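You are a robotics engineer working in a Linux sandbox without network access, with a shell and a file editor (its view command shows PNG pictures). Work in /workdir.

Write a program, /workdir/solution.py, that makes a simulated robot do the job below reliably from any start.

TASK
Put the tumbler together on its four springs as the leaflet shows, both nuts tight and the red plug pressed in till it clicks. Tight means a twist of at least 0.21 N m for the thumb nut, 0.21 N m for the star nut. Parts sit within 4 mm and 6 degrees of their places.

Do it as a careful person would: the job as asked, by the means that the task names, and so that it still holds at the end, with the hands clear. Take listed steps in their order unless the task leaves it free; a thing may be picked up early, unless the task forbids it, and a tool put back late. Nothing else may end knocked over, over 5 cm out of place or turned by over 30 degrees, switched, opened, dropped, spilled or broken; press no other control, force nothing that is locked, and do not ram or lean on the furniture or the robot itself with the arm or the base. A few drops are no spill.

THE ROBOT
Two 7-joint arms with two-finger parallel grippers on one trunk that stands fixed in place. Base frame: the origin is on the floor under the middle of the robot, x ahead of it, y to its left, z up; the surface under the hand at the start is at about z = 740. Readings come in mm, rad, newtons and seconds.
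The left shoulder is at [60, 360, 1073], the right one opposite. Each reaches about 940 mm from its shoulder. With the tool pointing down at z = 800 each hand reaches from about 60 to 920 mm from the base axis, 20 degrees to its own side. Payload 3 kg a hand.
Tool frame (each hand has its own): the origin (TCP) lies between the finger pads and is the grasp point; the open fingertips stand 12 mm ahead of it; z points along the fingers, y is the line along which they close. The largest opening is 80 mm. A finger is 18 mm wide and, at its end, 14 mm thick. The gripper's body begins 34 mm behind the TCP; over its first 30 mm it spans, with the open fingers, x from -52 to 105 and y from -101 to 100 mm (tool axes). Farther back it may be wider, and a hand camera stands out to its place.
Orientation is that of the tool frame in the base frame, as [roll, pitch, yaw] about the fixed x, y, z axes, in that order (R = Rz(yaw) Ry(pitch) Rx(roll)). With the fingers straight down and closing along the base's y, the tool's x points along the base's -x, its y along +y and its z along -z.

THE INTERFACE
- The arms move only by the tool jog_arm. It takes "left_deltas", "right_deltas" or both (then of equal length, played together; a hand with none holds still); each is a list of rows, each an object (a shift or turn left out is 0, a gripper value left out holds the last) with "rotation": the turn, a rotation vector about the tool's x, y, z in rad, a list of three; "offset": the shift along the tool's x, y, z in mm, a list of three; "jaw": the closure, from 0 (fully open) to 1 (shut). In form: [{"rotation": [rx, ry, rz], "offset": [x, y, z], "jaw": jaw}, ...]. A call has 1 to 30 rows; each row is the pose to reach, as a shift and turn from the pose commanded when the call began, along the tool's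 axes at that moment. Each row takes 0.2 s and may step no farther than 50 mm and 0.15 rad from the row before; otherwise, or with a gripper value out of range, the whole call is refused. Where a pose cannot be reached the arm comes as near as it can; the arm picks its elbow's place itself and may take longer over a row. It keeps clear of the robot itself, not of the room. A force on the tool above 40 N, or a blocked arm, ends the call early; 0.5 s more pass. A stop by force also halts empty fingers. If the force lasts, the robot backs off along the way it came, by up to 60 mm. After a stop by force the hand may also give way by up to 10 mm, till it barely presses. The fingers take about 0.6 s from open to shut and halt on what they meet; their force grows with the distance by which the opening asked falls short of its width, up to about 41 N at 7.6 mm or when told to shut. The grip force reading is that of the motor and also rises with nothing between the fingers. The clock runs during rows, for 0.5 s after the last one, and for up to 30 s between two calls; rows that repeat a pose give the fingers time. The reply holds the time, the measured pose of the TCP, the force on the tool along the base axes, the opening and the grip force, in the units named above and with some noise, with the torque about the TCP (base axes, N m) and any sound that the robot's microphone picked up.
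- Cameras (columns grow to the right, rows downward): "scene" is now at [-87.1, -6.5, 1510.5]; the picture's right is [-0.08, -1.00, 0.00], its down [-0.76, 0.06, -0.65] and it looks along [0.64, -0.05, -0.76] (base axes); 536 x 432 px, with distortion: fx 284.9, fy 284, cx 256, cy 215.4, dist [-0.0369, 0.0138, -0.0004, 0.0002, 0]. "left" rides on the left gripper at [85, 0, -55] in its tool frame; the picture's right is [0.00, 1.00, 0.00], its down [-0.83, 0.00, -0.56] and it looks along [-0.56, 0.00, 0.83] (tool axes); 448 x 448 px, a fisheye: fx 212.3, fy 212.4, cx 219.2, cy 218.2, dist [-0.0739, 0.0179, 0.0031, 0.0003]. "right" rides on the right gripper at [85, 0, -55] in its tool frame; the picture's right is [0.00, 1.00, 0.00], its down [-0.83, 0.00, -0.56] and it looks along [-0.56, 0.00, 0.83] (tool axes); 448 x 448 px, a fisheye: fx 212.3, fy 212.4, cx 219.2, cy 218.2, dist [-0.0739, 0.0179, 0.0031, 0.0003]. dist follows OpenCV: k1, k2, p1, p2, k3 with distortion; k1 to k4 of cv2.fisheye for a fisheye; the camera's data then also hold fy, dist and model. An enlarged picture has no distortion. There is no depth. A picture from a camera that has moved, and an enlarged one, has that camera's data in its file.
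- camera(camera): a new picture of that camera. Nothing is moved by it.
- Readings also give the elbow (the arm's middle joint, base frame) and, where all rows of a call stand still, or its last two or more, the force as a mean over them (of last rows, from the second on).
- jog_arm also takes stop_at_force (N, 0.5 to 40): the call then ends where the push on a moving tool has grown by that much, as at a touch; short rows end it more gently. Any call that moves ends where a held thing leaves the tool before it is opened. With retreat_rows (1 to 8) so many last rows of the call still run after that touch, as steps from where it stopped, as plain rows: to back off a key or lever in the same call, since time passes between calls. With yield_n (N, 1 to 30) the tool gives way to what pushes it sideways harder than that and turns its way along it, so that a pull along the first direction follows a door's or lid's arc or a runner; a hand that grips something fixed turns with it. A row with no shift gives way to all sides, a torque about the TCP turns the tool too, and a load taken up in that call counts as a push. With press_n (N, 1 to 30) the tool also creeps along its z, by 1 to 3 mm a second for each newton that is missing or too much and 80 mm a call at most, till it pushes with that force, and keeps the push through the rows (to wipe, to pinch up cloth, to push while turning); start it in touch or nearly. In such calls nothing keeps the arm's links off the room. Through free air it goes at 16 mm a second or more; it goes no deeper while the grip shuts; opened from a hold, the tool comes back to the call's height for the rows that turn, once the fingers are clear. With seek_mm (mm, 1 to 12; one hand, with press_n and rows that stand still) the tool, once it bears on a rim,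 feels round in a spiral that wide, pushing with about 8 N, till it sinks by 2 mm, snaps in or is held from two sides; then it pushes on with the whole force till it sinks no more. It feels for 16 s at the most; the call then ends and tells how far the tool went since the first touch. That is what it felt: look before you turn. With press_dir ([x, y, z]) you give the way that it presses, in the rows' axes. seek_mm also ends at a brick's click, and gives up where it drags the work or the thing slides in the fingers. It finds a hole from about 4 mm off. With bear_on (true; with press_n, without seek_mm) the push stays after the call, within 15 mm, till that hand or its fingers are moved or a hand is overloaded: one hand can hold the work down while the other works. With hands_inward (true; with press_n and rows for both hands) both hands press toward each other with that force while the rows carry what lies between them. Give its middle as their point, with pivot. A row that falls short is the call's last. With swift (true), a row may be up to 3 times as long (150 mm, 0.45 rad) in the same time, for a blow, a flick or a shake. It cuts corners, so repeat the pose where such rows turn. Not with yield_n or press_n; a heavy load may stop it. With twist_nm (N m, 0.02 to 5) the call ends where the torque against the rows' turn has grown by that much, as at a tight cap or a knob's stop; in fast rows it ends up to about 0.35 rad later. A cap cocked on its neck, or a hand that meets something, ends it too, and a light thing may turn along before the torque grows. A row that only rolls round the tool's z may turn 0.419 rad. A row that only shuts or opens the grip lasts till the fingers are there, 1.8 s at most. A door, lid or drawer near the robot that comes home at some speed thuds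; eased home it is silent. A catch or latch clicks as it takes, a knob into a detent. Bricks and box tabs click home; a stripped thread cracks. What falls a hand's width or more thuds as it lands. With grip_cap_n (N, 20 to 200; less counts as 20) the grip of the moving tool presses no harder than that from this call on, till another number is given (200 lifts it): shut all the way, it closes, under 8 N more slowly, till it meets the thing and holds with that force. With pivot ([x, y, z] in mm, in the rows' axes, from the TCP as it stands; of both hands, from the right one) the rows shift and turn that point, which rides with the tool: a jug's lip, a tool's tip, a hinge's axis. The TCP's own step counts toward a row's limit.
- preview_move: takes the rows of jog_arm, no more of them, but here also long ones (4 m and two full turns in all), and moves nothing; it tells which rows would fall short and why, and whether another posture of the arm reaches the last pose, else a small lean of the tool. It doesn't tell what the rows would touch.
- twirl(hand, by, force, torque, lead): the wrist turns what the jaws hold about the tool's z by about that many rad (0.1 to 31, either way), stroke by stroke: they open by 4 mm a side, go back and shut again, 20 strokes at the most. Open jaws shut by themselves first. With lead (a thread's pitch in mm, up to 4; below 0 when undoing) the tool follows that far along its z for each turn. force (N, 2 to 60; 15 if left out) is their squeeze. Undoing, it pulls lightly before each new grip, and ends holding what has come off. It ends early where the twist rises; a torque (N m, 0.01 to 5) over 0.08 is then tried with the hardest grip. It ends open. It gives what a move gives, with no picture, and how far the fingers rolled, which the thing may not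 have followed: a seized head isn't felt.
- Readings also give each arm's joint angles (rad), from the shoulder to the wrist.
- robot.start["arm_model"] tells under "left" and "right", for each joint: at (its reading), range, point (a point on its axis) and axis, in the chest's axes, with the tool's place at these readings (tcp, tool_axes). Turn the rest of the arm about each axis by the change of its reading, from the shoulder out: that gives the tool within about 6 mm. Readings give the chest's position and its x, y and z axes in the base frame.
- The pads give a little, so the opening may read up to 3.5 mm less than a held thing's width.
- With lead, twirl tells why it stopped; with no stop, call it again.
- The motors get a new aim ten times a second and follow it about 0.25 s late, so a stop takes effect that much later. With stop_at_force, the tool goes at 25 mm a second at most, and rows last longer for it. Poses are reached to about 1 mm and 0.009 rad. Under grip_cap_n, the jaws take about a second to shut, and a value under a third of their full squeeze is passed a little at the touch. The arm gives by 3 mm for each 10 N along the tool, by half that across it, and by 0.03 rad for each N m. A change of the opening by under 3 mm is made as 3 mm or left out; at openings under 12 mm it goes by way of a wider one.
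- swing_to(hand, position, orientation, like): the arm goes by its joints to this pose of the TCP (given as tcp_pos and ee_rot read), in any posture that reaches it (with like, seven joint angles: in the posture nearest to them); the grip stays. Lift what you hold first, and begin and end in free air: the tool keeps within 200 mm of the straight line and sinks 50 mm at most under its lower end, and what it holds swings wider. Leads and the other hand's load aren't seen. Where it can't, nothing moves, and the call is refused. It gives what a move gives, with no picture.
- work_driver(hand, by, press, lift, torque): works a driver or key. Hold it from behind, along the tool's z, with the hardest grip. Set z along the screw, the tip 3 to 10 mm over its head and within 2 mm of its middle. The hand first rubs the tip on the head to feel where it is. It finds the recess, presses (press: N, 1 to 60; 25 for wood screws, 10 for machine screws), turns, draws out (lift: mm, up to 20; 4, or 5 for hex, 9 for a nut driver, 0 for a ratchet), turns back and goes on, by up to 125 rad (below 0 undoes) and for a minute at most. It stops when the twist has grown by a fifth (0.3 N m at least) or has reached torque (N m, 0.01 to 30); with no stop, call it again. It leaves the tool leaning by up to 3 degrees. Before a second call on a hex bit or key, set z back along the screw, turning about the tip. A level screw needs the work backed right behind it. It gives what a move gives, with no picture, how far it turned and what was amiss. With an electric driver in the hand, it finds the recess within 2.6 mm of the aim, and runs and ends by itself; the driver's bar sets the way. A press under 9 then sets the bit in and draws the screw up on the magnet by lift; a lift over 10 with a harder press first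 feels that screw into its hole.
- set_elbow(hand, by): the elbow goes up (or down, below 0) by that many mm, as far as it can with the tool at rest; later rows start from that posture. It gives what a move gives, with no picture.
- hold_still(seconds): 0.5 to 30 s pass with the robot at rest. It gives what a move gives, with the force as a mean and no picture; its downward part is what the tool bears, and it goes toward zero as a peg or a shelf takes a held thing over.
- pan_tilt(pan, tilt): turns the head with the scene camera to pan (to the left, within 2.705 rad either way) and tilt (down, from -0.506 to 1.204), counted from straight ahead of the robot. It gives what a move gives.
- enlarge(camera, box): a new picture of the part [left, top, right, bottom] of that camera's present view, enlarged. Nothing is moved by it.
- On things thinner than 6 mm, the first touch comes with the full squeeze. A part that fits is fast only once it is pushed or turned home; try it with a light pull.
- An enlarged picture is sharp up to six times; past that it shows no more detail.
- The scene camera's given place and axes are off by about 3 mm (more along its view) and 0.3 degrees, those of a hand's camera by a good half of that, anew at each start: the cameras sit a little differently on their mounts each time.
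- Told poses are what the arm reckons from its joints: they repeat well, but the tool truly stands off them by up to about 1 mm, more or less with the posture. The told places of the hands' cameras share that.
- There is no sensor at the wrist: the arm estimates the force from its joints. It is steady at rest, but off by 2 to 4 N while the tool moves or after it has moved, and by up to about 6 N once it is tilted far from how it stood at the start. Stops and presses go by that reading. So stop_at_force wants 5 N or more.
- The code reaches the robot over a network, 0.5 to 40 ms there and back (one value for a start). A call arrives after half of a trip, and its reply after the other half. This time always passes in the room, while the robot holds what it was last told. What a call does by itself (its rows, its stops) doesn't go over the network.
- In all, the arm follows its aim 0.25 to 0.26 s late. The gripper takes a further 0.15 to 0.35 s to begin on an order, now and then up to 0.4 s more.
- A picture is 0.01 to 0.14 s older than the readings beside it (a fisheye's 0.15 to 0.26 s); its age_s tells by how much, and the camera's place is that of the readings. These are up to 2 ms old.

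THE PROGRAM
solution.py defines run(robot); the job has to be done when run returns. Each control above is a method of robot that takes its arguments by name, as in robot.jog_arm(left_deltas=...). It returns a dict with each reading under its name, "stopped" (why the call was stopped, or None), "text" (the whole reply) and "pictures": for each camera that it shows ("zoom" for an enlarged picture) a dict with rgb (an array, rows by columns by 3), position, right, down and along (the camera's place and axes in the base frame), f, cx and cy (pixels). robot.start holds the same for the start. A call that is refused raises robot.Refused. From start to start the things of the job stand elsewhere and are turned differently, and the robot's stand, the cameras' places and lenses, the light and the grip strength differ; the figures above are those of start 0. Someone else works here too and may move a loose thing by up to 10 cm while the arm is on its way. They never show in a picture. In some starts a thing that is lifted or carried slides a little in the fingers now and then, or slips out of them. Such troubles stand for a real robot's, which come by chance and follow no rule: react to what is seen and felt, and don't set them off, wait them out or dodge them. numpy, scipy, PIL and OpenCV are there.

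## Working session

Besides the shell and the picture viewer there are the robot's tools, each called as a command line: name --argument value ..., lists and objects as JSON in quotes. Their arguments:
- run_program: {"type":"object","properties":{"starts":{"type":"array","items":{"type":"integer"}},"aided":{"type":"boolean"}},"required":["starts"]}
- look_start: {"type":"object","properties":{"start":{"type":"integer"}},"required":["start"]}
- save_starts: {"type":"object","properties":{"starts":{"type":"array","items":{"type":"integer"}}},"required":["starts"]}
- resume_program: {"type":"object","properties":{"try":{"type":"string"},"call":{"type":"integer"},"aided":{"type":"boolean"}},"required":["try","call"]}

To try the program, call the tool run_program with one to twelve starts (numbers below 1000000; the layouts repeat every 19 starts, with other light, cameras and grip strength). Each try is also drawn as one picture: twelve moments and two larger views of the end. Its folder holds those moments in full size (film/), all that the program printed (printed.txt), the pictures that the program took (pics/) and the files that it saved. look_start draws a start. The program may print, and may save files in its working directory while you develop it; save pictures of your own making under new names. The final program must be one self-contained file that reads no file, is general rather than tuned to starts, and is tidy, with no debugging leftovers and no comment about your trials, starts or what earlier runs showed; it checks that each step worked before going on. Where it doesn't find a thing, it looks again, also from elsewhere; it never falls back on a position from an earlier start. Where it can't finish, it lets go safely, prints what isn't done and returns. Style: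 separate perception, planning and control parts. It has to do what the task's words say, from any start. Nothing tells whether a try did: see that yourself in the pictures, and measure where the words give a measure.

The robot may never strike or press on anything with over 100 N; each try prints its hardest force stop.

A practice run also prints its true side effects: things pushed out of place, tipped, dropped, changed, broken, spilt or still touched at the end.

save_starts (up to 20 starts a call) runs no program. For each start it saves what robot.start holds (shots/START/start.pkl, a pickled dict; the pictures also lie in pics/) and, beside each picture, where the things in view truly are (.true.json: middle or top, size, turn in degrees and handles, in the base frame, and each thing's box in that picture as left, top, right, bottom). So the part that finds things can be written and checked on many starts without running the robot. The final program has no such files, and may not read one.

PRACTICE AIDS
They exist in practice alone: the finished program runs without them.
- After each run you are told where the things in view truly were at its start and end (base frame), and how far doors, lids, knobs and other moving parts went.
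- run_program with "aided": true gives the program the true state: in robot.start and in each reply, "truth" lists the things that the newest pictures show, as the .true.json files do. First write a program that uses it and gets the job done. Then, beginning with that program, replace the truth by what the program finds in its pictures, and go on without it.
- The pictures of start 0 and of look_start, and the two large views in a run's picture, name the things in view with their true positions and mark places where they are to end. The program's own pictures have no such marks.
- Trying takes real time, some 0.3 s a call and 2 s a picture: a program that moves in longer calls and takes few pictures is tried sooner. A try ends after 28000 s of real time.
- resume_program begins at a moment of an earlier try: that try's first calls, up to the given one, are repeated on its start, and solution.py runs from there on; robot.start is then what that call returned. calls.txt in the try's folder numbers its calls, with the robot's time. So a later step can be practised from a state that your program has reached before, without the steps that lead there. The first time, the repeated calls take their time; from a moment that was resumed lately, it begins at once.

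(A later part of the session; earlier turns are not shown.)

```bash
cd /workdir; sed -n 560,700p runs/038_start101/log.txt | cut -c1-220; cat dev/debug.py; cat dev/build.py
```

```text
#489 FIT LID inspect<fetch<fit_next [ 571.92 -122.42  740.5     0.      0.     -1.47] d [-0.08  0.04  0.    0.    0.   -0.  ] s=0.76 
#489 TINT lid 0.20
#489 >> pick right ('lid', array([ 571.92, -122.42,  740.5 ,    0.  ,    0.  ,   -1.47])) real 1633
#490   . open<pick<fetch r t=930 [657.2, -124.3, 870.0] [3.14 0.   3.14] q [0.37 0.54 0.   0.38] F [-1.0, -1.5, 2.1] Tz 0.11 gap 39.9 
#491   . send<pick<fetch r t=931 [656.9, -124.2, 877.4] [3.14 0.   3.14] q [0.37 0.52 0.   0.38] F [0.4, -1.4, 0.0] Tz 0.09 gap 39.9 
#492   . send<pick<fetch r t=933 [571.7, -122.4, 877.9] [-3.14  0.01 -2.53] q [ 0.31  0.34  0.13 -0.13] F [1.8, 0.0, -0.4] Tz 0.07 gap 39.9 
#493   . send<pick<fetch r t=933 [571.9, -122.0, 863.9] [-3.14  0.   -2.54] q [ 0.31  0.37  0.12 -0.12] F [-0.5, -0.6, -0.1] Tz -0.05 gap 39.9 
#495 FIT LID pick<fetch<fit_next [ 571.66 -122.63  740.5     0.      0.     -1.47] d [-0.26 -0.21  0.    0.    0.    0.  ] s=0.78 
#496   . lower<pick<fetch r t=939 [572.2, -122.5, 777.3] [-3.14  0.   -2.53] q [ 0.33  0.56  0.09 -0.09] F [0.8, -1.7, 0.7] Tz 0.16 gap 39.9 
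#497   . settle<pick<fetch r t=940 [569.6, -124.3, 777.3] [-3.14  0.   -2.53] q [ 0.33  0.56  0.09 -0.09] F [2.0, -1.1, 0.8] Tz 0.13 gap 39.9 
#498   . settle<pick<fetch r t=941 [572.2, -122.2, 767.4] [-3.14  0.   -2.53] q [ 0.33  0.59  0.09 -0.09] F [0.3, -1.5, 1.8] Tz 0.13 gap 39.9 
#499   . lower<pick<fetch r t=942 [571.8, -122.7, 763.2] [-3.14  0.   -2.53] q [ 0.34  0.6   0.09 -0.09] F [0.9, -0.8, 2.1] Tz 0.12 gap 39.9 
#500   . squeeze<pick<fetch r t=943 [571.8, -122.8, 763.4] [-3.14  0.   -2.53] q [ 0.34  0.6   0.09 -0.09] F [1.0, -1.3, 2.3] Tz 0.11 gap 24.1 
#501   . pick<fetch<fit_next r t=944 [572.1, -122.4, 788.4] [ 3.14  0.   -2.53] q [ 0.33  0.54  0.1  -0.1 ] F [-0.5, -1.2, 0.0] Tz 0.02 gap 24.1 
#502   . send<look_down_on<aim_at r t=945 [571.6, -122.6, 919.4] [ 3.14  0.   -2.53] q [ 0.29  0.26  0.14 -0.14] F [0.7, -0.8, 0.0] Tz -0.04 gap 0.0 stopped in row 5 (right hand): the held thing left the tool; the comman
#502 SLIP send<look_down_on<aim_at [571.6, -122.6, 919.4]
#502 MISHAP fit_next the lid slipped out of the fingers
#502 >> survey  real 1653
#503   . survey<retry<run l t=946 [559.7, 560.4, 1101.5] [3.14 0.   1.94] q [-0.83 -0.06  0.44 -1.61] F [-1.7, -2.2, -0.7] Tz 0.04 gap 43.0 
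#504   . open<survey<retry l t=947 [559.8, 560.4, 1101.5] [3.14 0.   1.94] q [-0.83 -0.06  0.44 -1.61] F [-1.7, -2.4, -0.8] Tz 0.04 gap 80.0 
#505   . survey<retry<run r t=949 [570.7, -123.2, 1070.6] [ 3.14  0.01 -2.53] q [ 0.28  0.04  0.16 -0.18] F [-0.1, -0.2, 0.6] Tz 0.05 gap 0.0 
#506   . open<survey<retry r t=950 [570.8, -123.2, 1070.5] [ 3.14  0.   -2.53] q [ 0.28  0.04  0.16 -0.18] F [0.0, -0.3, 0.9] Tz 0.04 gap 79.8 
#507   . park<send<survey r t=951 [570.8, -123.4, 1100.4] [ 3.14  0.   -2.53] q [ 0.28  0.02  0.16 -0.18] F [0.0, 0.2, 0.4] Tz 0.04 gap 79.8 
#508   . park<send<survey r t=954 [561.2, -560.7, 1099.1] [ 3.14  0.01 -2.52] q [-0.1  -0.04 -0.28 -0.99] F [0.4, -0.1, 1.0] Tz 0.04 gap 79.8 
#509   . send<survey<retry l t=957 [479.0, 150.6, 1102.1] [-3.14  0.01 -3.14] q [-0.66 -0.52  0.99  0.09] F [-0.3, -0.5, -0.2] Tz 0.01 gap 80.0 
#510   . send<survey<retry l t=958 [479.3, 150.4, 1101.0] [3.14 0.   3.14] q [-0.67 -0.52  1.    0.1 ] F [-0.8, 0.0, 0.2] Tz -0.05 gap 80.0 
#511   . send<survey<retry l t=958 [479.8, 150.0, 1071.3] [3.14 0.   3.14] q [-0.68 -0.49  1.04  0.1 ] F [-1.1, -1.1, -0.1] Tz 0.06 gap 80.0 
#514   . straighten<send<survey l t=960 [479.4, 150.3, 1090.5] [3.14 0.01 3.14] q [-0.66 -0.5   1.    0.1 ] F [0.7, -1.2, -1.3] Tz 0.09 gap 80.0 
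#515   . swing<straighten<send l t=963 [479.9, 150.1, 1090.3] [-3.14 -0.   -3.14] q [ 0.41 -0.25  0.05  0.45] F [-0.9, -1.1, -0.9] Tz 0.01 gap 80.0 
#516   . send<survey<retry l t=966 [605.4, 150.1, 1090.8] [ 3.14 -0.    1.57] q [ 0.41  0.1  -0.04 -1.2 ] F [-2.0, -1.9, -0.9] Tz 0.13 gap 80.0 
#517   . send<survey<retry l t=970 [729.8, 150.3, 1090.5] [-3.14  0.   -0.  ] q [ 0.23  0.5   0.11 -2.81] F [0.6, -1.2, -0.7] Tz 0.0 gap 80.0 
#518   . send<survey<retry l t=970 [729.8, 149.8, 1071.1] [-3.14  0.    0.  ] q [ 0.26  0.5   0.07 -2.82] F [-0.7, -1.3, -0.9] Tz 0.03 gap 80.0 
#521   . park<send<survey l t=972 [730.1, 150.1, 1100.2] [-3.14  0.    0.  ] q [ 0.25  0.49  0.07 -2.82] F [-1.4, -1.5, -1.2] Tz -0.06 gap 80.0 
#522   . park<send<survey l t=976 [559.8, 560.6, 1101.0] [-3.14  0.01  1.95] q [-0.09 -0.05 -0.29 -1.57] F [-0.8, -2.5, -1.4] Tz 0.11 gap 80.0 
#523   . send<survey<retry r t=979 [478.7, -230.6, 1099.6] [ 3.14  0.01 -3.14] q [ 0.1  -0.36  0.18  0.24] F [-1.7, -1.6, -0.8] Tz 0.06 gap 79.8 
#524   . send<survey<retry r t=979 [479.5, -230.5, 1070.1] [ 3.14  0.   -3.14] q [ 0.1  -0.33  0.18  0.24] F [-0.8, -1.7, 0.5] Tz 0.12 gap 79.8 
#527   . send<survey<retry r t=984 [604.1, -230.4, 1069.6] [ 3.14  0.   -1.57] q [ 0.17  0.04  0.06 -1.34] F [-2.2, -0.4, 0.2] Tz 0.1 gap 79.8 
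#528   . send<survey<retry r t=988 [729.7, -230.0, 1070.9] [-3.14 -0.01  0.01] q [ 0.05  0.42  0.18 -2.91] F [-0.8, -1.6, 0.1] Tz 0.13 gap 79.8 
#531   . park<send<look_down_on r t=991 [729.6, -230.1, 1100.9] [-3.14 -0.    0.  ] q [ 0.05  0.41  0.18 -2.91] F [-1.0, -1.2, -0.9] Tz 0.05 gap 79.8 
#532   . park<send<look_down_on r t=995 [560.3, -561.1, 1098.9] [ 3.14  0.   -1.94] q [-0.23 -0.04 -0.15 -1.58] F [1.4, 1.5, -0.9] Tz 0.05 gap 79.8 
#533   . park<send<look_down_on r t=996 [560.6, -559.9, 1100.0] [ 3.14  0.   -1.94] q [-0.23 -0.04 -0.15 -1.58] F [1.3, 0.7, -1.0] Tz 0.0 gap 79.8 
#534   . send<look_down_on<refine_base l t=999 [603.8, -27.5, 1100.4] [-3.14 -0.    1.92] q [ 0.43  0.37  0.23 -0.55] F [-0.6, -1.3, -0.8] Tz 0.02 gap 80.0 
#535   . send<look_down_on<refine_base l t=1000 [604.2, -27.1, 1020.7] [-3.14  0.    1.92] q [ 0.47  0.41  0.18 -0.56] F [-0.4, -2.1, -0.3] Tz 0.14 gap 80.0 
#537 FIT BOWL refine_base<survey<retry [574.95  52.99 835.5    0.     0.    -1.54] d [-1.26 -0.56  0.    0.    0.    0.  ] s=0.69 
#537 FIT BOWL refine_base<survey<retry [575.35  53.07 835.5    0.     0.    -1.54] d [0.4  0.08 0.   0.   0.   0.  ] s=0.59 
#537 base [576.21  53.55 740.5    0.     0.    -1.54] lid(569,-117) rubbe(718,-187) star (796,-242) plug(450,90)
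#537 >> fit_next real 1713
#538   . park<send<look_down_on l t=1005 [603.9, -27.1, 1101.0] [-3.14  0.    1.92] q [ 0.46  0.36  0.19 -0.56] F [-1.1, -1.2, -0.6] Tz -0.01 gap 80.0 
#539   . park<send<look_down_on l t=1008 [559.8, 560.6, 1100.8] [3.14 0.   1.94] q [-0.08 -0.05 -0.3  -1.58] F [-1.3, -1.8, -1.2] Tz 0.14 gap 80.0 
#540   . send<look_down_on<inspect r t=1012 [653.1, -132.8, 1100.9] [-3.14  0.    2.96] q [0.18 0.25 0.21 0.58] F [0.6, -2.4, 0.6] Tz 0.0 gap 79.8 
#541   . send<look_down_on<inspect r t=1014 [653.2, -133.0, 869.3] [-3.14  0.    2.97] q [0.21 0.53 0.17 0.62] F [-0.6, -1.3, 2.2] Tz 0.07 gap 79.8 
#543 FIT LID inspect<fetch<fit_next [ 569.69 -116.54  740.5     0.      0.     -1.24] d [0.52 0.   0.   0.   0.   0.  ] s=0.69 
#543 FIT LID inspect<fetch<fit_next [ 569.48 -116.46  740.5     0.      0.     -1.26] d [-0.21  0.08  0.    0.    0.   -0.02] s=0.75 
#543 TINT lid 0.12
#543 >> pick right ('lid', array([ 569.48, -116.46,  740.5 ,    0.  ,    0.  ,   -1.26])) real 1729
#544   . open<pick<fetch r t=1016 [653.2, -133.0, 869.8] [-3.14  0.    2.97] q [0.21 0.53 0.17 0.62] F [-0.8, -1.4, 2.0] Tz 0.08 gap 39.8 
#545   . send<pick<fetch r t=1018 [570.7, -116.4, 869.2] [3.13 0.   2.36] q [0.36 0.35 0.08 1.26] F [2.1, -2.2, 0.0] Tz 0.1 gap 39.8 
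#546   . send<pick<fetch r t=1019 [570.5, -116.2, 863.1] [3.13 0.   2.36] q [0.36 0.37 0.08 1.26] F [-0.1, -1.8, 0.2] Tz 0.01 gap 39.8 
#548 FIT LID pick<fetch<fit_next [ 569.09 -116.25  740.5     0.      0.     -1.26] d [-0.39  0.21  0.    0.    0.    0.  ] s=0.78 
#549   . lower<pick<fetch r t=1025 [570.8, -116.3, 776.9] [3.14 0.   2.35] q [0.38 0.56 0.06 1.28] F [0.5, -1.4, 1.1] Tz 0.15 gap 39.8 
#550   . settle<pick<fetch r t=1025 [568.5, -118.5, 776.9] [3.14 0.   2.35] q [0.38 0.56 0.06 1.28] F [0.8, -0.9, 0.5] Tz 0.06 gap 39.8 
#551   . settle<pick<fetch r t=1026 [570.5, -116.5, 766.9] [3.14 0.   2.35] q [0.38 0.59 0.05 1.28] F [-0.3, -2.3, 0.6] Tz 0.08 gap 39.8 
#552   . settle<pick<fetch r t=1027 [568.0, -118.1, 776.6] [3.14 0.   2.35] q [0.38 0.56 0.06 1.28] F [0.7, -1.0, -1.4] Tz 0.01 gap 39.8 
#553   . settle<pick<fetch r t=1028 [569.5, -116.3, 766.6] [3.14 0.   2.35] q [0.39 0.59 0.05 1.28] F [1.0, -0.8, 0.6] Tz 0.08 gap 39.8 
#554   . lower<pick<fetch r t=1029 [569.7, -116.4, 762.7] [3.14 0.   2.35] q [0.39 0.6  0.05 1.28] F [0.3, -0.6, 0.0] Tz 0.17 gap 39.8 
#555   . squeeze<pick<fetch r t=1030 [569.7, -116.3, 762.7] [3.14 0.   2.35] q [0.39 0.6  0.05 1.28] F [0.6, -0.3, 0.1] Tz 0.2 gap 23.9 
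#556   . pick<fetch<fit_next r t=1031 [570.2, -116.1, 787.9] [3.14 0.   2.35] q [0.38 0.54 0.06 1.28] F [0.4, -0.7, -2.2] Tz 0.02 gap 23.3 
#557   . send<look_down_on<aim_at r t=1033 [569.5, -116.8, 994.0] [3.14 0.   2.35] q [0.37 0.13 0.08 1.24] F [0.1, -0.2, -0.9] Tz 0.03 gap 23.4 
#558   . send<look_down_on<aim_at r t=1035 [603.8, -27.1, 993.5] [3.14 0.   1.92] q [0.48 0.34 0.07 1.8 ] F [-1.4, -2.3, 0.0] Tz 0.13 gap 23.3 
#560 FIT ROD_EDGES aim_at<over_rod<fit_on_rod [576.56  52.78 821.     0.     0.    -1.54] d [ 0.35 -0.77  0.    0.    0.    0.  ] s=0.84 
#560 >> insert right    real 1759
#561   . send<insert<fit_on_rod r t=1037 [576.3, 52.8, 993.4] [3.14 0.   2.07] q [0.56 0.41 0.13 1.78] F [0.2, -1.8, -0.2] Tz 0.06 gap 23.0 
#562   . send<insert<fit_on_rod r t=1038 [576.7, 52.5, 985.1] [3.14 0.   2.07] q [0.56 0.42 0.13 1.79] F [-0.8, -0.7, 1.3] Tz 0.05 gap 23.0 
#563   . settle<insert<fit_on_rod r t=1039 [574.8, 50.4, 972.3] [3.14 0.   2.07] q [0.56 0.43 0.13 1.79] F [-0.2, -0.7, 0.0] Tz 0.12 gap 23.0 
#564   . settle<insert<fit_on_rod r t=1040 [576.8, 53.0, 961.8] [3.14 0.   2.07] q [0.56 0.45 0.13 1.79] F [-1.0, -1.4, -0.1] Tz 0.11 gap 23.0 
#565   . lower<insert<fit_on_rod r t=1044 [577.3, 53.2, 921.4] [3.14 0.   2.07] q [0.57 0.51 0.12 1.79] F [-0.4, 0.1, 3.1] Tz 0.08 gap 23.0 stopped in row 20 (right hand): TOUCH
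#566   . lower<insert<fit_on_rod r t=1046 [577.2, 53.2, 921.4] [3.14 0.   2.07] q [0.57 0.51 0.12 1.79] F [-0.5, -0.1, 3.7] Tz 0.1 gap 23.0 stopped in row 4 (right hand): TOUCH
#567   . insert<fit_on_rod<fit_next r t=1046 [576.7, 52.8, 984.4] [3.14 0.   2.07] q [0.57 0.42 0.12 1.78] F [0.8, -1.1, -0.8] Tz 0.1 gap 23.0 
#568   . send<insert<fit_on_rod r t=1047 [578.6, 53.1, 985.2] [3.14 0.   2.07] q [0.57 0.43 0.12 1.78] F [-0.8, -1.1, -0.8] Tz 0.14 gap 23.0 
#569   . settle<insert<fit_on_rod r t=1048 [576.9, 51.0, 972.0] [3.14 0.   2.07] q [0.57 0.43 0.12 1.78] F [-1.0, 0.2, -0.3] Tz 0.06 gap 23.0 
#570   . settle<insert<fit_on_rod r t=1049 [578.6, 52.6, 962.0] [3.14 0.   2.07] q [0.57 0.45 0.12 1.79] F [-0.8, -0.2, 0.7] Tz 0.14 gap 23.0 
#571   . lower<insert<fit_on_rod r t=1051 [578.1, 53.2, 957.5] [3.14 0.   2.07] q [0.57 0.46 0.12 1.79] F [-1.1, 0.0, 1.1] Tz 0.12 gap 23.0 stopped in row 6 (right hand): TOUCH
#572   . lower<insert<fit_on_rod r t=1052 [577.9, 53.3, 957.3] [3.14 0.   2.07] q [0.57 0.46 0.12 1.79] F [-0.3, -1.0, -0.5] Tz 0.06 gap 23.0 stopped in row 4 (right hand): TOUCH
#573   . insert<fit_on_rod<fit_next r t=1053 [579.0, 52.8, 984.3] [3.14 0.   2.07] q [0.57 0.43 0.12 1.78] F [-0.3, -3.5, -2.0] Tz 0.1 gap 23.0 
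#574   . send<insert<fit_on_rod r t=1054 [575.4, 52.8, 985.0] [3.14 0.   2.07] q [0.57 0.42 0.12 1.78] F [0.0, -2.8, -1.8] Tz 0.06 gap 23.0 
#575   . settle<insert<fit_on_rod r t=1054 [573.1, 50.3, 972.2] [3.14 0.   2.07] q [0.57 0.42 0.12 1.78] F [-0.8, -2.9, -1.1] Tz 0.08 gap 23.0 
#576   . settle<insert<fit_on_rod r t=1055 [575.1, 52.5, 961.9] [3.14 0.   2.07] q [0.57 0.45 0.12 1.79] F [-1.0, -3.1, 1.5] Tz 0.11 gap 23.0 
#577   . lower<insert<fit_on_rod r t=1060 [576.0, 53.2, 921.3] [3.14 0.   2.07] q [0.58 0.5  0.11 1.79] F [0.6, -0.2, 1.5] Tz 0.06 gap 23.0 stopped in row 21 (right hand): TOUCH
#578   . lower<insert<fit_on_rod r t=1061 [575.6, 52.7, 921.3] [3.14 0.   2.07] q [0.58 0.5  0.11 1.79] F [0.5, 0.1, 1.3] Tz 0.02 gap 23.0 stopped in row 4 (right hand): TOUCH
#579   . insert<fit_on_rod<fit_next r t=1062 [575.1, 52.5, 985.1] [3.14 0.   2.07] q [0.58 0.42 0.12 1.78] F [-0.8, -0.9, -2.9] Tz 0.03 gap 23.0 
#580   . send<insert<fit_on_rod r t=1063 [577.5, 53.8, 985.1] [3.14 0.   2.07] q [0.58 0.43 0.11 1.78] F [-0.7, -1.2, -1.8] Tz 0.06 gap 23.0 
#581   . settle<insert<fit_on_rod r t=1064 [575.5, 52.1, 972.4] [3.13 0.   2.07] q [0.58 0.43 0.11 1.78] F [-0.9, -1.7, -1.0] Tz 0.05 gap 23.0 
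#582   . settle<insert<fit_on_rod r t=1065 [577.3, 53.8, 962.1] [3.14 0.   2.07] q [0.58 0.45 0.11 1.78] F [-0.1, -1.4, -0.9] Tz 0.1 gap 23.0 
#583   . settle<insert<fit_on_rod r t=1066 [575.3, 52.3, 971.8] [3.14 0.   2.07] q [0.58 0.43 0.11 1.78] F [-0.6, -1.2, -1.1] Tz 0.04 gap 23.0 
#584   . settle<insert<fit_on_rod r t=1067 [578.1, 54.3, 962.3] [3.14 0.   2.07] q [0.58 0.45 0.11 1.79] F [-1.3, -0.6, 0.5] Tz 0.17 gap 23.0 
#585   . settle<insert<fit_on_rod r t=1068 [575.5, 52.4, 972.3] [3.14 0.   2.07] q [0.58 0.43 0.11 1.78] F [0.3, -1.9, -0.2] Tz -0.08 gap 1.8 
#586   . settle<insert<fit_on_rod r t=1068 [575.5, 52.4, 972.4] [3.14 0.   2.07] q [0.58 0.43 0.11 1.78] F [0.3, -1.9, -0.2] Tz -0.08 gap 0.0 stopped in row 1 (right hand): the held thing left the tool; the commanded pos
#586 SLIP settle<insert<fit_on_rod [575.5, 52.4, 972.4]
#586 MISHAP insert the lid slipped out of the fingers
#586 MISHAP fit_next the lid slipped out of the fingers
#586 >> survey  real 1822
#587   . survey<retry<run l t=1068 [559.8, 560.2, 1100.8] [3.14 0.   1.94] q [-0.08 -0.05 -0.3  -1.57] F [-0.3, -1.2, -0.4] Tz -0.02 gap 80.0 
#588   . open<survey<retry l t=1069 [559.8, 560.2, 1100.8] [3.14 0.   1.94] q [-0.08 -0.05 -0.3  -1.57] F [-0.2, -1.2, -0.5] Tz -0.02 gap 80.0 
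#589   . survey<retry<run r t=1070 [574.8, 52.3, 1070.3] [3.14 0.   2.07] q [0.58 0.34 0.12 1.77] F [1.2, -2.3, -1.2] Tz -0.04 gap 0.0 
#590   . open<survey<retry r t=1072 [574.9, 52.5, 1070.8] [3.14 0.   2.07] q [0.58 0.34 0.12 1.77] F [1.2, -2.4, -0.9] Tz -0.04 gap 80.0 
#591   . park<send<survey r t=1073 [574.9, 52.2, 1099.8] [3.14 0.   2.07] q [0.58 0.33 0.12 1.77] F [1.6, -0.9, 0.2] Tz 0.05 gap 80.0 
#592   . park<send<survey r t=1076 [558.2, -560.6, 1100.8] [3.14 0.   2.07] q [ 0.02 -0.06 -0.39  0.7 ] F [0.0, -0.8, -1.1] Tz 0.08 gap 80.0 
#593   . park<send<survey r t=1077 [559.6, -559.5, 1101.0] [-3.14 -0.    2.07] q [ 0.02 -0.05 -0.39  0.71] F [0.1, -1.2, -0.5] Tz 0.04 gap 80.0 
#594   . send<survey<retry l t=1080 [478.3, 150.2, 1101.3] [3.14 0.   3.13] q [ 0.13 -0.28  0.31  0.39] F [0.8, -1.1, -0.2] Tz -0.01 gap 80.0 
#595   . send<survey<retry l t=1081 [480.5, 150.4, 1100.7] [-3.14 -0.   -3.14] q [ 0.13 -0.27  0.31  0.39] F [-1.3, -1.2, -1.3] Tz 0.1 gap 80.0 
#596   . send<survey<retry l t=1082 [478.8, 150.3, 1070.9] [-3.14 -0.01 -3.14] q [ 0.13 -0.24  0.31  0.39] F [-0.7, -2.4, -0.4] Tz 0.12 gap 80.0 
#599   . send<survey<retry l t=1086 [604.9, 150.8, 1071.0] [-3.13 -0.    1.57] q [ 0.14  0.12  0.24 -1.18] F [-1.1, -2.0, 0.1] Tz 0.03 gap 80.0 
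#600   . send<survey<retry l t=1090 [729.9, 150.7, 1070.3] [3.14 0.   0.  ] q [ 0.03  0.52  0.36 -2.74] F [-0.7, -2.0, -0.3] Tz -0.11 gap 80.0 
#603   . park<send<survey l t=1091 [729.6, 150.4, 1100.4] [3.14 0.   0.  ] q [ 0.04  0.51  0.37 -2.75] F [0.2, -0.3, -1.5] Tz 0.01 gap 80.0 
#604   . park<send<survey l t=1095 [559.2, 560.8, 1099.6] [3.14 0.01 1.94] q [-0.36 -0.05 -0.02 -1.58] F [-1.6, -1.8, -0.7] Tz -0.08 gap 80.0 
#605   . send<survey<retry r t=1098 [479.8, -229.1, 1100.4] [ 3.14 -0.    3.14] q [ 0.41 -0.35 -0.1   0.34] F [1.2, -1.7, -0.1] Tz 0.02 gap 80.0 
#606   . send<survey<retry r t=1099 [479.6, -230.0, 1070.2] [-3.14 -0.    3.14] q [ 0.41 -0.32 -0.1   0.33] F [-0.3, 0.1, 1.2] Tz 0.09 gap 80.0 
#609   . send<survey<retry r t=1103 [605.4, -229.7, 1069.7] [ 3.14  0.   -1.57] q [ 0.46  0.04 -0.23 -1.35] F [-1.2, -1.5, 0.4] Tz 0.11 gap 80.0 
#610   . send<survey<retry r t=1107 [729.9, -229.7, 1070.3] [-3.14  0.    0.  ] q [ 0.31  0.43 -0.14 -2.98] F [0.2, -0.5, 1.6] Tz 0.08 gap 80.0 
#613   . park<send<look_down_on r t=1110 [729.7, -229.7, 1099.6] [-3.14  0.   -0.  ] q [ 0.3   0.41 -0.14 -2.98] F [0.1, -0.4, 0.5] Tz 0.05 gap 80.0 
#614   . park<send<look_down_on r t=1114 [559.2, -559.2, 1100.1] [ 3.14  0.   -1.94] q [ 0.07 -0.06 -0.44 -1.56] F [1.3, -2.4, 1.1] Tz 0.09 gap 80.0 
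#615   . send<look_down_on<refine_base l t=1118 [603.6, -27.2, 1100.8] [-3.14  0.    1.92] q [ 0.25  0.39  0.45 -0.5 ] F [-0.3, -1.8, 0.0] Tz -0.03 gap 80.0 
#616   . send<look_down_on<refine_base l t=1119 [603.6, -27.3, 1020.9] [-3.14  0.    1.92] q [ 0.26  0.44  0.43 -0.48] F [-0.4, -0.7, 0.3] Tz -0.06 gap 80.0 
#618 FIT BOWL refine_base<survey<retry [581.29  52.47 835.5    0.     0.    -1.54] d [ 5.08 -1.08  0.    0.    0.    0.  ] s=0.26 
#618 FIT BOWL refine_base<survey<retry [583.81  51.99 835.5    0.     0.    -1.54] d [ 2.52 -0.48  0.    0.    0.    0.  ] s=0.22 
#618 base [576.21  53.55 740.5    0.     0.    -1.54] rubbe(717,-187) star (797,-243) plug(449,92)
#618 >> fit_next real 1877
#618 MISHAP fit_next the lid is not to be seen
#618 >> survey  real 1879
#619   . survey<retry<run l t=1122 [603.9, -26.7, 1070.9] [-3.14  0.    1.92] q [ 0.25  0.4   0.44 -0.5 ] F [0.6, -0.7, -0.9] Tz 0.1 gap 80.0 
#620   . open<survey<retry l t=1123 [603.7, -26.7, 1070.9] [-3.14  0.    1.92] q [ 0.25  0.4   0.44 -0.49] F [0.3, -0.8, -1.0] Tz 0.07 gap 80.0 
#621   . survey<retry<run r t=1124 [559.4, -559.0, 1100.2] [ 3.14  0.   -1.94] q [ 0.07 -0.06 -0.44 -1.56] F [0.8, -2.5, 1.3] Tz 0.09 gap 80.0 
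#622   . open<survey<retry r t=1124 [559.4, -559.0, 1100.2] [ 3.14  0.   -1.94] q [ 0.07 -0.06 -0.44 -1.56] F [0.9, -2.6, 1.3] Tz 0.08 gap 80.0 
#623   . send<survey<retry l t=1127 [429.1, 239.6, 1071.0] [ 3.14  0.   -3.14] q [-0.02 -0.52  0.31  0.18] F [-0.1, -2.3, -0.3] Tz -0.05 gap 80.0 
#626   . send<survey<retry l t=1132 [554.3, 240.4, 1070.2] [-3.14 -0.    1.57] q [ 0.13 -0.11  0.1  -1.34] F [-1.4, -2.6, -0.6] Tz -0.03 gap 80.0 
#627   . send<survey<retry l t=1136 [679.8, 240.3, 1071.0] [3.14 0.   0.  ] q [ 0.08  0.26  0.13 -2.93] F [-1.1, -1.3, -0.1] Tz 0.05 gap 80.0 
#630   . park<send<survey l t=1137 [679.9, 240.7, 1100.3] [3.14 0.   0.  ] q [ 0.07  0.24  0.13 -2.93] F [0.7, -1.7, -2.0] Tz 0.1 gap 80.0 
#631   . park<send<survey l t=1141 [559.1, 560.5, 1099.7] [-3.14  0.    1.94] q [-0.2  -0.05 -0.18 -1.57] F [0.1, -2.7, 0.0] Tz -0.05 gap 80.0 
#632   . send<survey<retry r t=1144 [430.1, -138.9, 1100.4] [-3.14 -0.    3.14] q [ 0.29 -0.39  0.23  0.46] F [0.0, -2.4, 0.1] Tz 0.05 gap 80.0 
#633   . send<survey<retry r t=1145 [429.1, -139.3, 1070.8] [ 3.14 -0.    3.14] q [ 0.29 -0.36  0.23  0.46] F [0.2, -0.5, 1.0] Tz 0.1 gap 80.0 
#636   . send<survey<retry r t=1149 [554.4, -139.6, 1069.7] [ 3.14 -0.01 -1.57] q [ 0.35 -0.01  0.07 -1.15] F [-0.6, -1.6, 0.1] Tz -0.02 gap 80.0 
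# ======================= development only =======================
import pickle, sys, time, traceback
np.set_printoptions(precision=2, suppress=True, linewidth=220)
STOP_AFTER = 99
NAMES = {'tumbler base': 'base', 'coil spring': 'spring', 'shaker plate': 'plate', 'tumbler bowl': 'bowl', 'tumbler lid': 'lid', 'filler plug': 'plug'}
class Dbg:
    n = 0; truth = []; recs = []; log = None; t0 = time.time(); tiles = []; job = None; last = None; surveys = []; stances = []
def L(*a):
    print(f'#{Dbg.n}', *a, file=Dbg.log, flush=True)
def caller(skip=('fit', 'locate', 'fit_', 'call', 'jog', 'follow', 'move', 'go', 'travel', 'rest', 'w', '<listcomp>', 'locate_')):
    f = sys._getframe(2); out = []
    while f and len(out) < 3:
        if f.f_code.co_name not in skip: out.append(f.f_code.co_name)
        f = f.f_back
    return out
class Proxy:
    def __init__(s, robot): s.robot = robot; s.start = robot.start; s.Refused = robot.Refused
    def __getattr__(s, name):
        def call(**k):
            r = getattr(s.robot, name)(**k); Dbg.n += 1
            if 'truth' in r and name in ('camera', 'enlarge'):
                Dbg.truth = [dict(t, name=NAMES.get(t['name'], t['name'])) for t in r['truth'] if 'centre' in t]
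            if name in ('jog_arm', 'twirl', 'swing_to', 'set_elbow'):
                h = k.get('hand') or ('left' if 'left_deltas' in k else 'right'); Dbg.last = r
                keys = ('clock', 'left_', 'right_', 'chest', 'head', 'left joints', 'right joints', 'stops so far')
                ex = ' | '.join(l for l in r['text'].split('\n') if l and not l.startswith(keys)).replace("the force on the tool changed by as much as was asked; the commanded pose now lies on the row's line, as far along as the tool got", "TOUCH")
                L('  .', '<'.join(caller()), h[0], f"t={r['clock']:.0f}", r[h + '_tcp_pos'], np.array(r[h + '_ee_rot']), 'q', np.array(r[h + '_joint angles'])[[0, 1, 2, 6]], 'F', r[h + '_force'], 'Tz', r[h + '_torque'][2], 'gap', r[h + '_finger_gap'], ex)
                if 'left the tool' in ex: L('SLIP', '<'.join(caller()), r[h + '_tcp_pos'])
                if 'out of reach' in ex or 'short' in ex: L('SHORT', ex[:200])
            return r
        return call
def ename(edges):
    for k, v in globals().items():
        if isinstance(v, Part) and any(e in v.edges for e in edges): return k
        if k == 'STANCES':
            for L_ in v.values():
                for m in L_:
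                    if edges is m.edges: return f'{m.name[:5]}@{np.degrees(m.tilt):.0f}'
        if k.endswith(('_EDGES', '_UNDERSIDE')) and any(e in v for e in edges): return k
def overlay(view, edges, pose, text, size=300):
    im = view.picture['rgb']; k = size / im.shape[0]
    im = cv2.resize(im, None, fx=k, fy=k, interpolation=cv2.INTER_AREA).copy()
    for u in (view.project(trace(edges, pose, view.origin)[0]) + .5) * k - .5:
        if abs(u).max() < 1e4: cv2.circle(im, (int(u[0] * 8), int(u[1] * 8)), 5, (0, 255, 0), -1, cv2.LINE_AA, 3)
    cv2.putText(im, text, (2, 12), 0, .42, (255, 255, 0), 1, cv2.LINE_AA)
    return im[:size, :size]
_fit = fit
def fit(views, edges, guess, span, *a, **k):
    pose, score = _fit(views, edges, guess, span, *a, **k)
    v = views[0]; c = caller()
    if v.picture.get('model') != 'fisheye' and c[0] != 'calibrate' and 'candidate' not in c:
        n = ename(edges); part = globals().get(n); tr = ''
        if isinstance(part, Part):
            w = pose if v.hand.any() else compose(next(a for a in Dbg.job.arms.values() if a.load).pose, pose)
            T = [t for t in Dbg.truth if t['name'] == part.name]
            if T:
                t = min(T, key=lambda t: apart(t['centre'], w)); mid = place(w, [0, 0, part.height / 2])
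                tr = f"err {mid - t['centre']} yaw {np.degrees(w[5]):.0f}/{t['yaw']:.0f} tilt {t['tilt']}"
                if not v.hand.any(): tr += f" inhand {place(invert(next(a for a in Dbg.job.arms.values() if a.load).pose), t['centre'])}"
        L('FIT', n, '<'.join(c), pose, 'd', pose - guess, f's={score:.2f}', tr)
        Dbg.recs.append(dict(n=Dbg.n, name=n, by=c, pic=v.picture, hand=v.hand, mount=(v.mount.origin, v.mount.axes), guess=np.array(guess), span=span, pose=pose.copy(), score=score, truth=Dbg.truth, held=[(a.pose, a.load.pose.copy(), a.gap) for a in Dbg.job.arms.values() if a.load]))
        tile = overlay(v, edges, pose, f'{Dbg.n} {n} {c[0]} {score:.2f}')
        if Dbg.tiles and Dbg.tiles[-1][0] == Dbg.n: Dbg.tiles.pop()
        Dbg.tiles.append((Dbg.n, tile))
    return pose, score
_tint = tint_error
def tint_error(view, part, pose, tint):
    e = _tint(view, part, pose, tint)
    if caller()[0] == 'inspect': L('TINT', part.name, f'{e:.2f}')
    return e
_judge = judge_stance
def judge_stance(views, part, guess):
    m, pose, score = _judge(views, part, guess)
    T = [t for t in Dbg.truth if t['name'] == part.name]; t = min(T, key=lambda t: apart(t['centre'], pose)) if T else {}
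    L('STANCE', part.name, f'{np.degrees(m.tilt):.0f}', pose, f's={score:.2f}', 'true', t.get('tilt'), t.get('centre'))
    Dbg.stances.append(dict(truth=t, name=part.name, guess=guess, views=[(x.picture, x.hand, x.mount.origin, x.mount.axes) for x in views]))
    for v in views: Dbg.tiles.append((-1, overlay(v, m.edges, pose, f'{Dbg.n} {part.name[:5]}@{np.degrees(m.tilt):.0f} {score:.2f}')))
    return m, pose, score
def wrap(cls, name, after=None):
    f = getattr(cls, name)
    def w(self, *a, **k):
        L('>>', name, *[x.name if isinstance(x, Part) else x.side if isinstance(x, Arm) else (x.part.name, x.pose) if isinstance(x, Thing) else '' for x in a], f'real {time.time() - Dbg.t0:.0f}')
        try: r = f(self, *a, **k)
        except Mishap as m: L('MISHAP', name, m); raise
        if after: after(self, r, *a)
        return r
    setattr(cls, name, w)
def after_survey(job, r, *a):
    w = job.world; L('base', w.base, ' '.join(f'{t.part.name[:5]}({t.pose[0]:.0f},{t.pose[1]:.0f})' for t in w.loose))
    Dbg.surveys.append(dict(views=[(v.picture, v.hand, v.mount.origin, v.mount.axes) for v in job.survey_views[0]], table=w.table, base=w.base.copy(), clutter=w.clutter, loose=[(t.part.name, t.pose.copy()) for t in w.loose], n=Dbg.n))
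class Enough(Exception): pass
def after_fit(job, r):
    L('STATE', ' '.join(f"{t['name']}:{t['centre']}/{t['yaw']:.0f}/{t['tilt']}" for t in Dbg.truth if t['centre'][2] > 775 and apart(t['centre'], job.world.base) < 70))
    if job.world.done >= STOP_AFTER: raise Enough
wrap(Job, 'true_up', after_fit); wrap(Job, 'survey', after_survey); wrap(Job, 'fit_next', after_fit)
wrap(Job, 'calibrate', lambda job, r, arm: L('mount', arm.mount.origin, 'base', job.world.base, 'table', job.world.table))
for _n in ('pick', 'put_aside', 'insert', 'tighten', 'shift', 'hand_over', 'make_room'): wrap(Job, _n)
def after_base(job, r):
    L('BASE', job.world.base, np.degrees(job.world.base[5]), [(t['centre'], t['yaw']) for t in Dbg.truth if t['name'] == 'base'])
    if STOP_AFTER == 0: raise Enough
wrap(Job, 'measure_base', after_base)
_init = Job.__init__
def _i(self, robot): _init(self, robot); Dbg.job = self
Job.__init__ = _i
_run = run
def run(robot):
    Dbg.log = open('log.txt', 'w'); Dbg.t0 = time.time()
    try: _run(Proxy(robot))
    except Enough: print('enough')
    except Exception: L(traceback.format_exc()); print(traceback.format_exc()[-700:])
    print(f'calls {Dbg.n} real {time.time() - Dbg.t0:.0f} fitted {Dbg.job.world.done}')
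    dump()
def dump():
    pickle.dump(dict(recs=Dbg.recs, surveys=Dbg.surveys, stances=Dbg.stances), open('dbg.pkl', 'wb'))
    T = [t for _, t in Dbg.tiles]
    for i in range(0, len(T), 24):
        t = T[i:i + 24]; t += [np.zeros_like(t[0])] * (-len(t) % 6)
        cv2.imwrite(f'fits{i // 24}.jpg', np.vstack([np.hstack(t[j:j + 6]) for j in range(0, len(t), 6)])[..., ::-1], [1, 92])
import glob,sys
src=''.join(open(f).read() for f in sorted(glob.glob('/workdir/src/*.py')))
open('/workdir/dev/sol.py','w').write(src)
if len(sys.argv)>1:
    extra='' if sys.argv[1]=='final' else ''.join('\n\n'+open(f'/workdir/dev/{n}.py').read() for n in sys.argv[1:])
    open('/workdir/solution.py','w').write(src.rstrip('\n')+'\n'+extra)
```

```bash
cd /workdir; grep -h -A1 "SLIP" runs/03[0-9]_*/log.txt | grep -v '^--' | paste - - | cut -c1-170 | head -70; echo; grep -h "MISHAP" runs/03[6-8]_*/log.txt | sed 's/^#[0-9]* //' | sort | uniq -c | sort -rn
```

```text
#320 SLIP run<<module><_run_code [483.1, -184.7, 866.0]	#320 >> pick left ('bowl', array([566.98, 217.43, 740.8 ,   0.  ,   0.  ,   0.  ]))  real 630
#314 SLIP pick<run<<module> [797.6, -104.3, 786.6]	#314 MISHAP pick the star nut slipped out of the fingers
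#231 SLIP send<look_down_on<aim_at [669.6, -228.6, 870.9]	#231 MISHAP fit_next the spring slipped out of the fingers
#285 SLIP send<put_aside<shift [696.1, -235.1, 851.8]	#285 MISHAP put_aside the spring slipped out of the fingers
#181 SLIP send<look_down_on<aim_at [601.3, -209.7, 877.0]	#181 MISHAP fit_next the spring slipped out of the fingers
#269 SLIP send<find_plate_pegs<fit_plate [706.7, 104.2, 1081.5]	#269 MISHAP fit_next the plate slipped out of the fingers
#675 SLIP send<look_down_on<aim_at [757.9, -359.3, 882.5]	#675 MISHAP fit_next the plug slipped out of the fingers
#722 SLIP send<look_down_on<aim_at [709.7, -141.1, 882.8]	#722 MISHAP fit_next the plug slipped out of the fingers
#325 SLIP survey<retry<run [487.8, 164.7, 830.4]	#326   . open<survey<retry l t=512 [487.8, 164.8, 830.2] [3.14 0.   1.57] q [ 0.27  0.25  0.14 -1.07] F [-0.8, 0.4, -0.8]
#739 SLIP pick<fetch<fit_next [404.7, -177.4, 785.9]	#739 MISHAP pick the plug slipped out of the fingers
#321 SLIP send<look_down_on<aim_at [423.4, 180.9, 929.7]	#321 MISHAP fit_next the bowl slipped out of the fingers
#389 SLIP pick<fetch<fit_next [587.8, 265.1, 828.3]	#389 MISHAP pick the bowl slipped out of the fingers
#142 SLIP send<look_down_on<aim_at [447.2, 153.0, 872.3]	#142 MISHAP fit_next the spring slipped out of the fingers
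#432 SLIP send<find_plate_pegs<fit_plate [608.8, 147.2, 1079.2]	#432 MISHAP fit_next the plate slipped out of the fingers
#408 SLIP straighten<send<put_aside [719.9, 39.5, 1082.3]	#408 MISHAP put_aside the thumb nut slipped out of the fingers
#420 SLIP send<look_down_on<aim_at [624.0, -125.4, 872.6]	#420 MISHAP fit_next the thumb nut slipped out of the fingers
#140 SLIP send<look_down_on<aim_at [526.2, -70.9, 873.0]	#140 MISHAP fit_next the spring slipped out of the fingers
#365 SLIP send<find_plate_pegs<fit_plate [618.6, 111.9, 1080.0]	#365 MISHAP fit_next the plate slipped out of the fingers
#413 SLIP send<find_plate_pegs<fit_plate [691.9, 159.5, 974.3]	#413 MISHAP fit_next the plate slipped out of the fingers
#580 SLIP send<look_down_on<aim_at [720.6, 80.9, 935.1]	#580 MISHAP fit_next the clamp washer slipped out of the fingers
#376 SLIP send<look_down_on<aim_at [698.6, -293.2, 863.6]	#376 MISHAP fit_next the thumb nut slipped out of the fingers
#561 SLIP pick<shift<fetch [847.4, -279.6, 785.3]	#561 MISHAP pick the star nut slipped out of the fingers
#562 SLIP survey<retry<run [559.7, 559.4, 1100.4]	#563   . open<survey<retry l t=1012 [559.7, 559.4, 1100.4] [-3.14 -0.    1.95] q [-0.33 -0.05 -0.04 -1.57] F [1.4, 0.0, 
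#666 SLIP send<put_aside<shift [834.3, -277.4, 961.8]	#666 MISHAP put_aside the star nut slipped out of the fingers
#277 SLIP send<find_plate_pegs<fit_plate [557.1, 57.6, 1080.5]	#277 MISHAP fit_next the plate slipped out of the fingers
#551 SLIP send<look_down_on<aim_at [575.9, -330.8, 986.4]	#551 MISHAP fit_next the lid slipped out of the fingers
#211 SLIP send<look_down_on<aim_at [668.9, -14.7, 874.8]	#211 MISHAP fit_next the spring slipped out of the fingers
#607 SLIP send<look_down_on<aim_at [414.8, 119.8, 960.4]	#607 MISHAP fit_next the plug slipped out of the fingers
#325 SLIP survey<retry<run [408.6, 317.7, 830.1]	#326   . open<survey<retry l t=523 [408.6, 317.8, 829.9] [3.14 0.   0.96] q [ 0.2   0.01 -0.07 -2.07] F [-0.8, -0.6, -1.8
#502 SLIP send<look_down_on<aim_at [571.6, -122.6, 919.4]	#502 MISHAP fit_next the lid slipped out of the fingers
#586 SLIP settle<insert<fit_on_rod [575.5, 52.4, 972.4]	#586 MISHAP insert the lid slipped out of the fingers
#409 SLIP send<look_down_on<aim_at [442.8, -48.1, 995.1]	#409 MISHAP fit_next the thumb nut slipped out of the fingers
#204 SLIP send<look_down_on<aim_at [640.5, -326.5, 798.1]	#204 MISHAP fit_next the spring slipped out of the fingers
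#647 SLIP send<put_aside<shift [729.2, -86.1, 792.0]	#647 MISHAP put_aside the rubber washer slipped out of the fingers

      8 MISHAP fit_next the bowl is not where it was seen
      6 MISHAP fit_next the lid is not to be seen
      4 MISHAP fit_next the thumb nut slipped out of the fingers
      4 MISHAP fit_next the spring slipped out of the fingers
      4 MISHAP fit_next the plate slipped out of the fingers
      4 MISHAP fit_next the bowl slipped out of the fingers
      3 MISHAP pick the fingers missed the spring
      3 MISHAP fit_next the lid slipped out of the fingers
      3 MISHAP fit_next the fingers missed the spring
      2 MISHAP shift the star nut slipped out of the fingers
      2 MISHAP pick the fingers missed the plug
      2 MISHAP pick the bowl slipped out of the fingers
      2 MISHAP fit_next the star nut slipped out of the fingers
      2 MISHAP fit_next the fingers missed the plug
      1 MISHAP shift the thumb nut slipped out of the fingers
      1 MISHAP shift the rubber washer slipped out of the fingers
      1 MISHAP shift the fingers missed the star nut
      1 MISHAP shift the fingers missed the spring
      1 MISHAP shift no hand can get at the star nut
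      1 MISHAP put_aside the thumb nut slipped out of the fingers
      1 MISHAP put_aside the star nut slipped out of the fingers
      1 MISHAP put_aside the rubber washer slipped out of the fingers
      1 MISHAP pick the star nut slipped out of the fingers
      1 MISHAP pick the fingers missed the star nut
      1 MISHAP pick the fingers missed the lid
      1 MISHAP pick the bowl has been moved
      1 MISHAP measure_base the right camera does not see the pegs
      1 MISHAP make_room no hand can get at the star nut
      1 MISHAP insert the lid slipped out of the fingers
      1 MISHAP fit_next the rubber washer slipped out of the fingers
      1 MISHAP fit_next the plug slipped out of the fingers
      1 MISHAP fit_next the fingers missed the star nut
      1 MISHAP fit_next the fingers missed the lid
      1 MISHAP fit_next the clamp washer slipped out of the fingers
      1 MISHAP fit_next the bowl has been moved
      1 MISHAP fit_next no hand can get at the star nut
      1 MISHAP calibrate the right camera does not see the pegs
```

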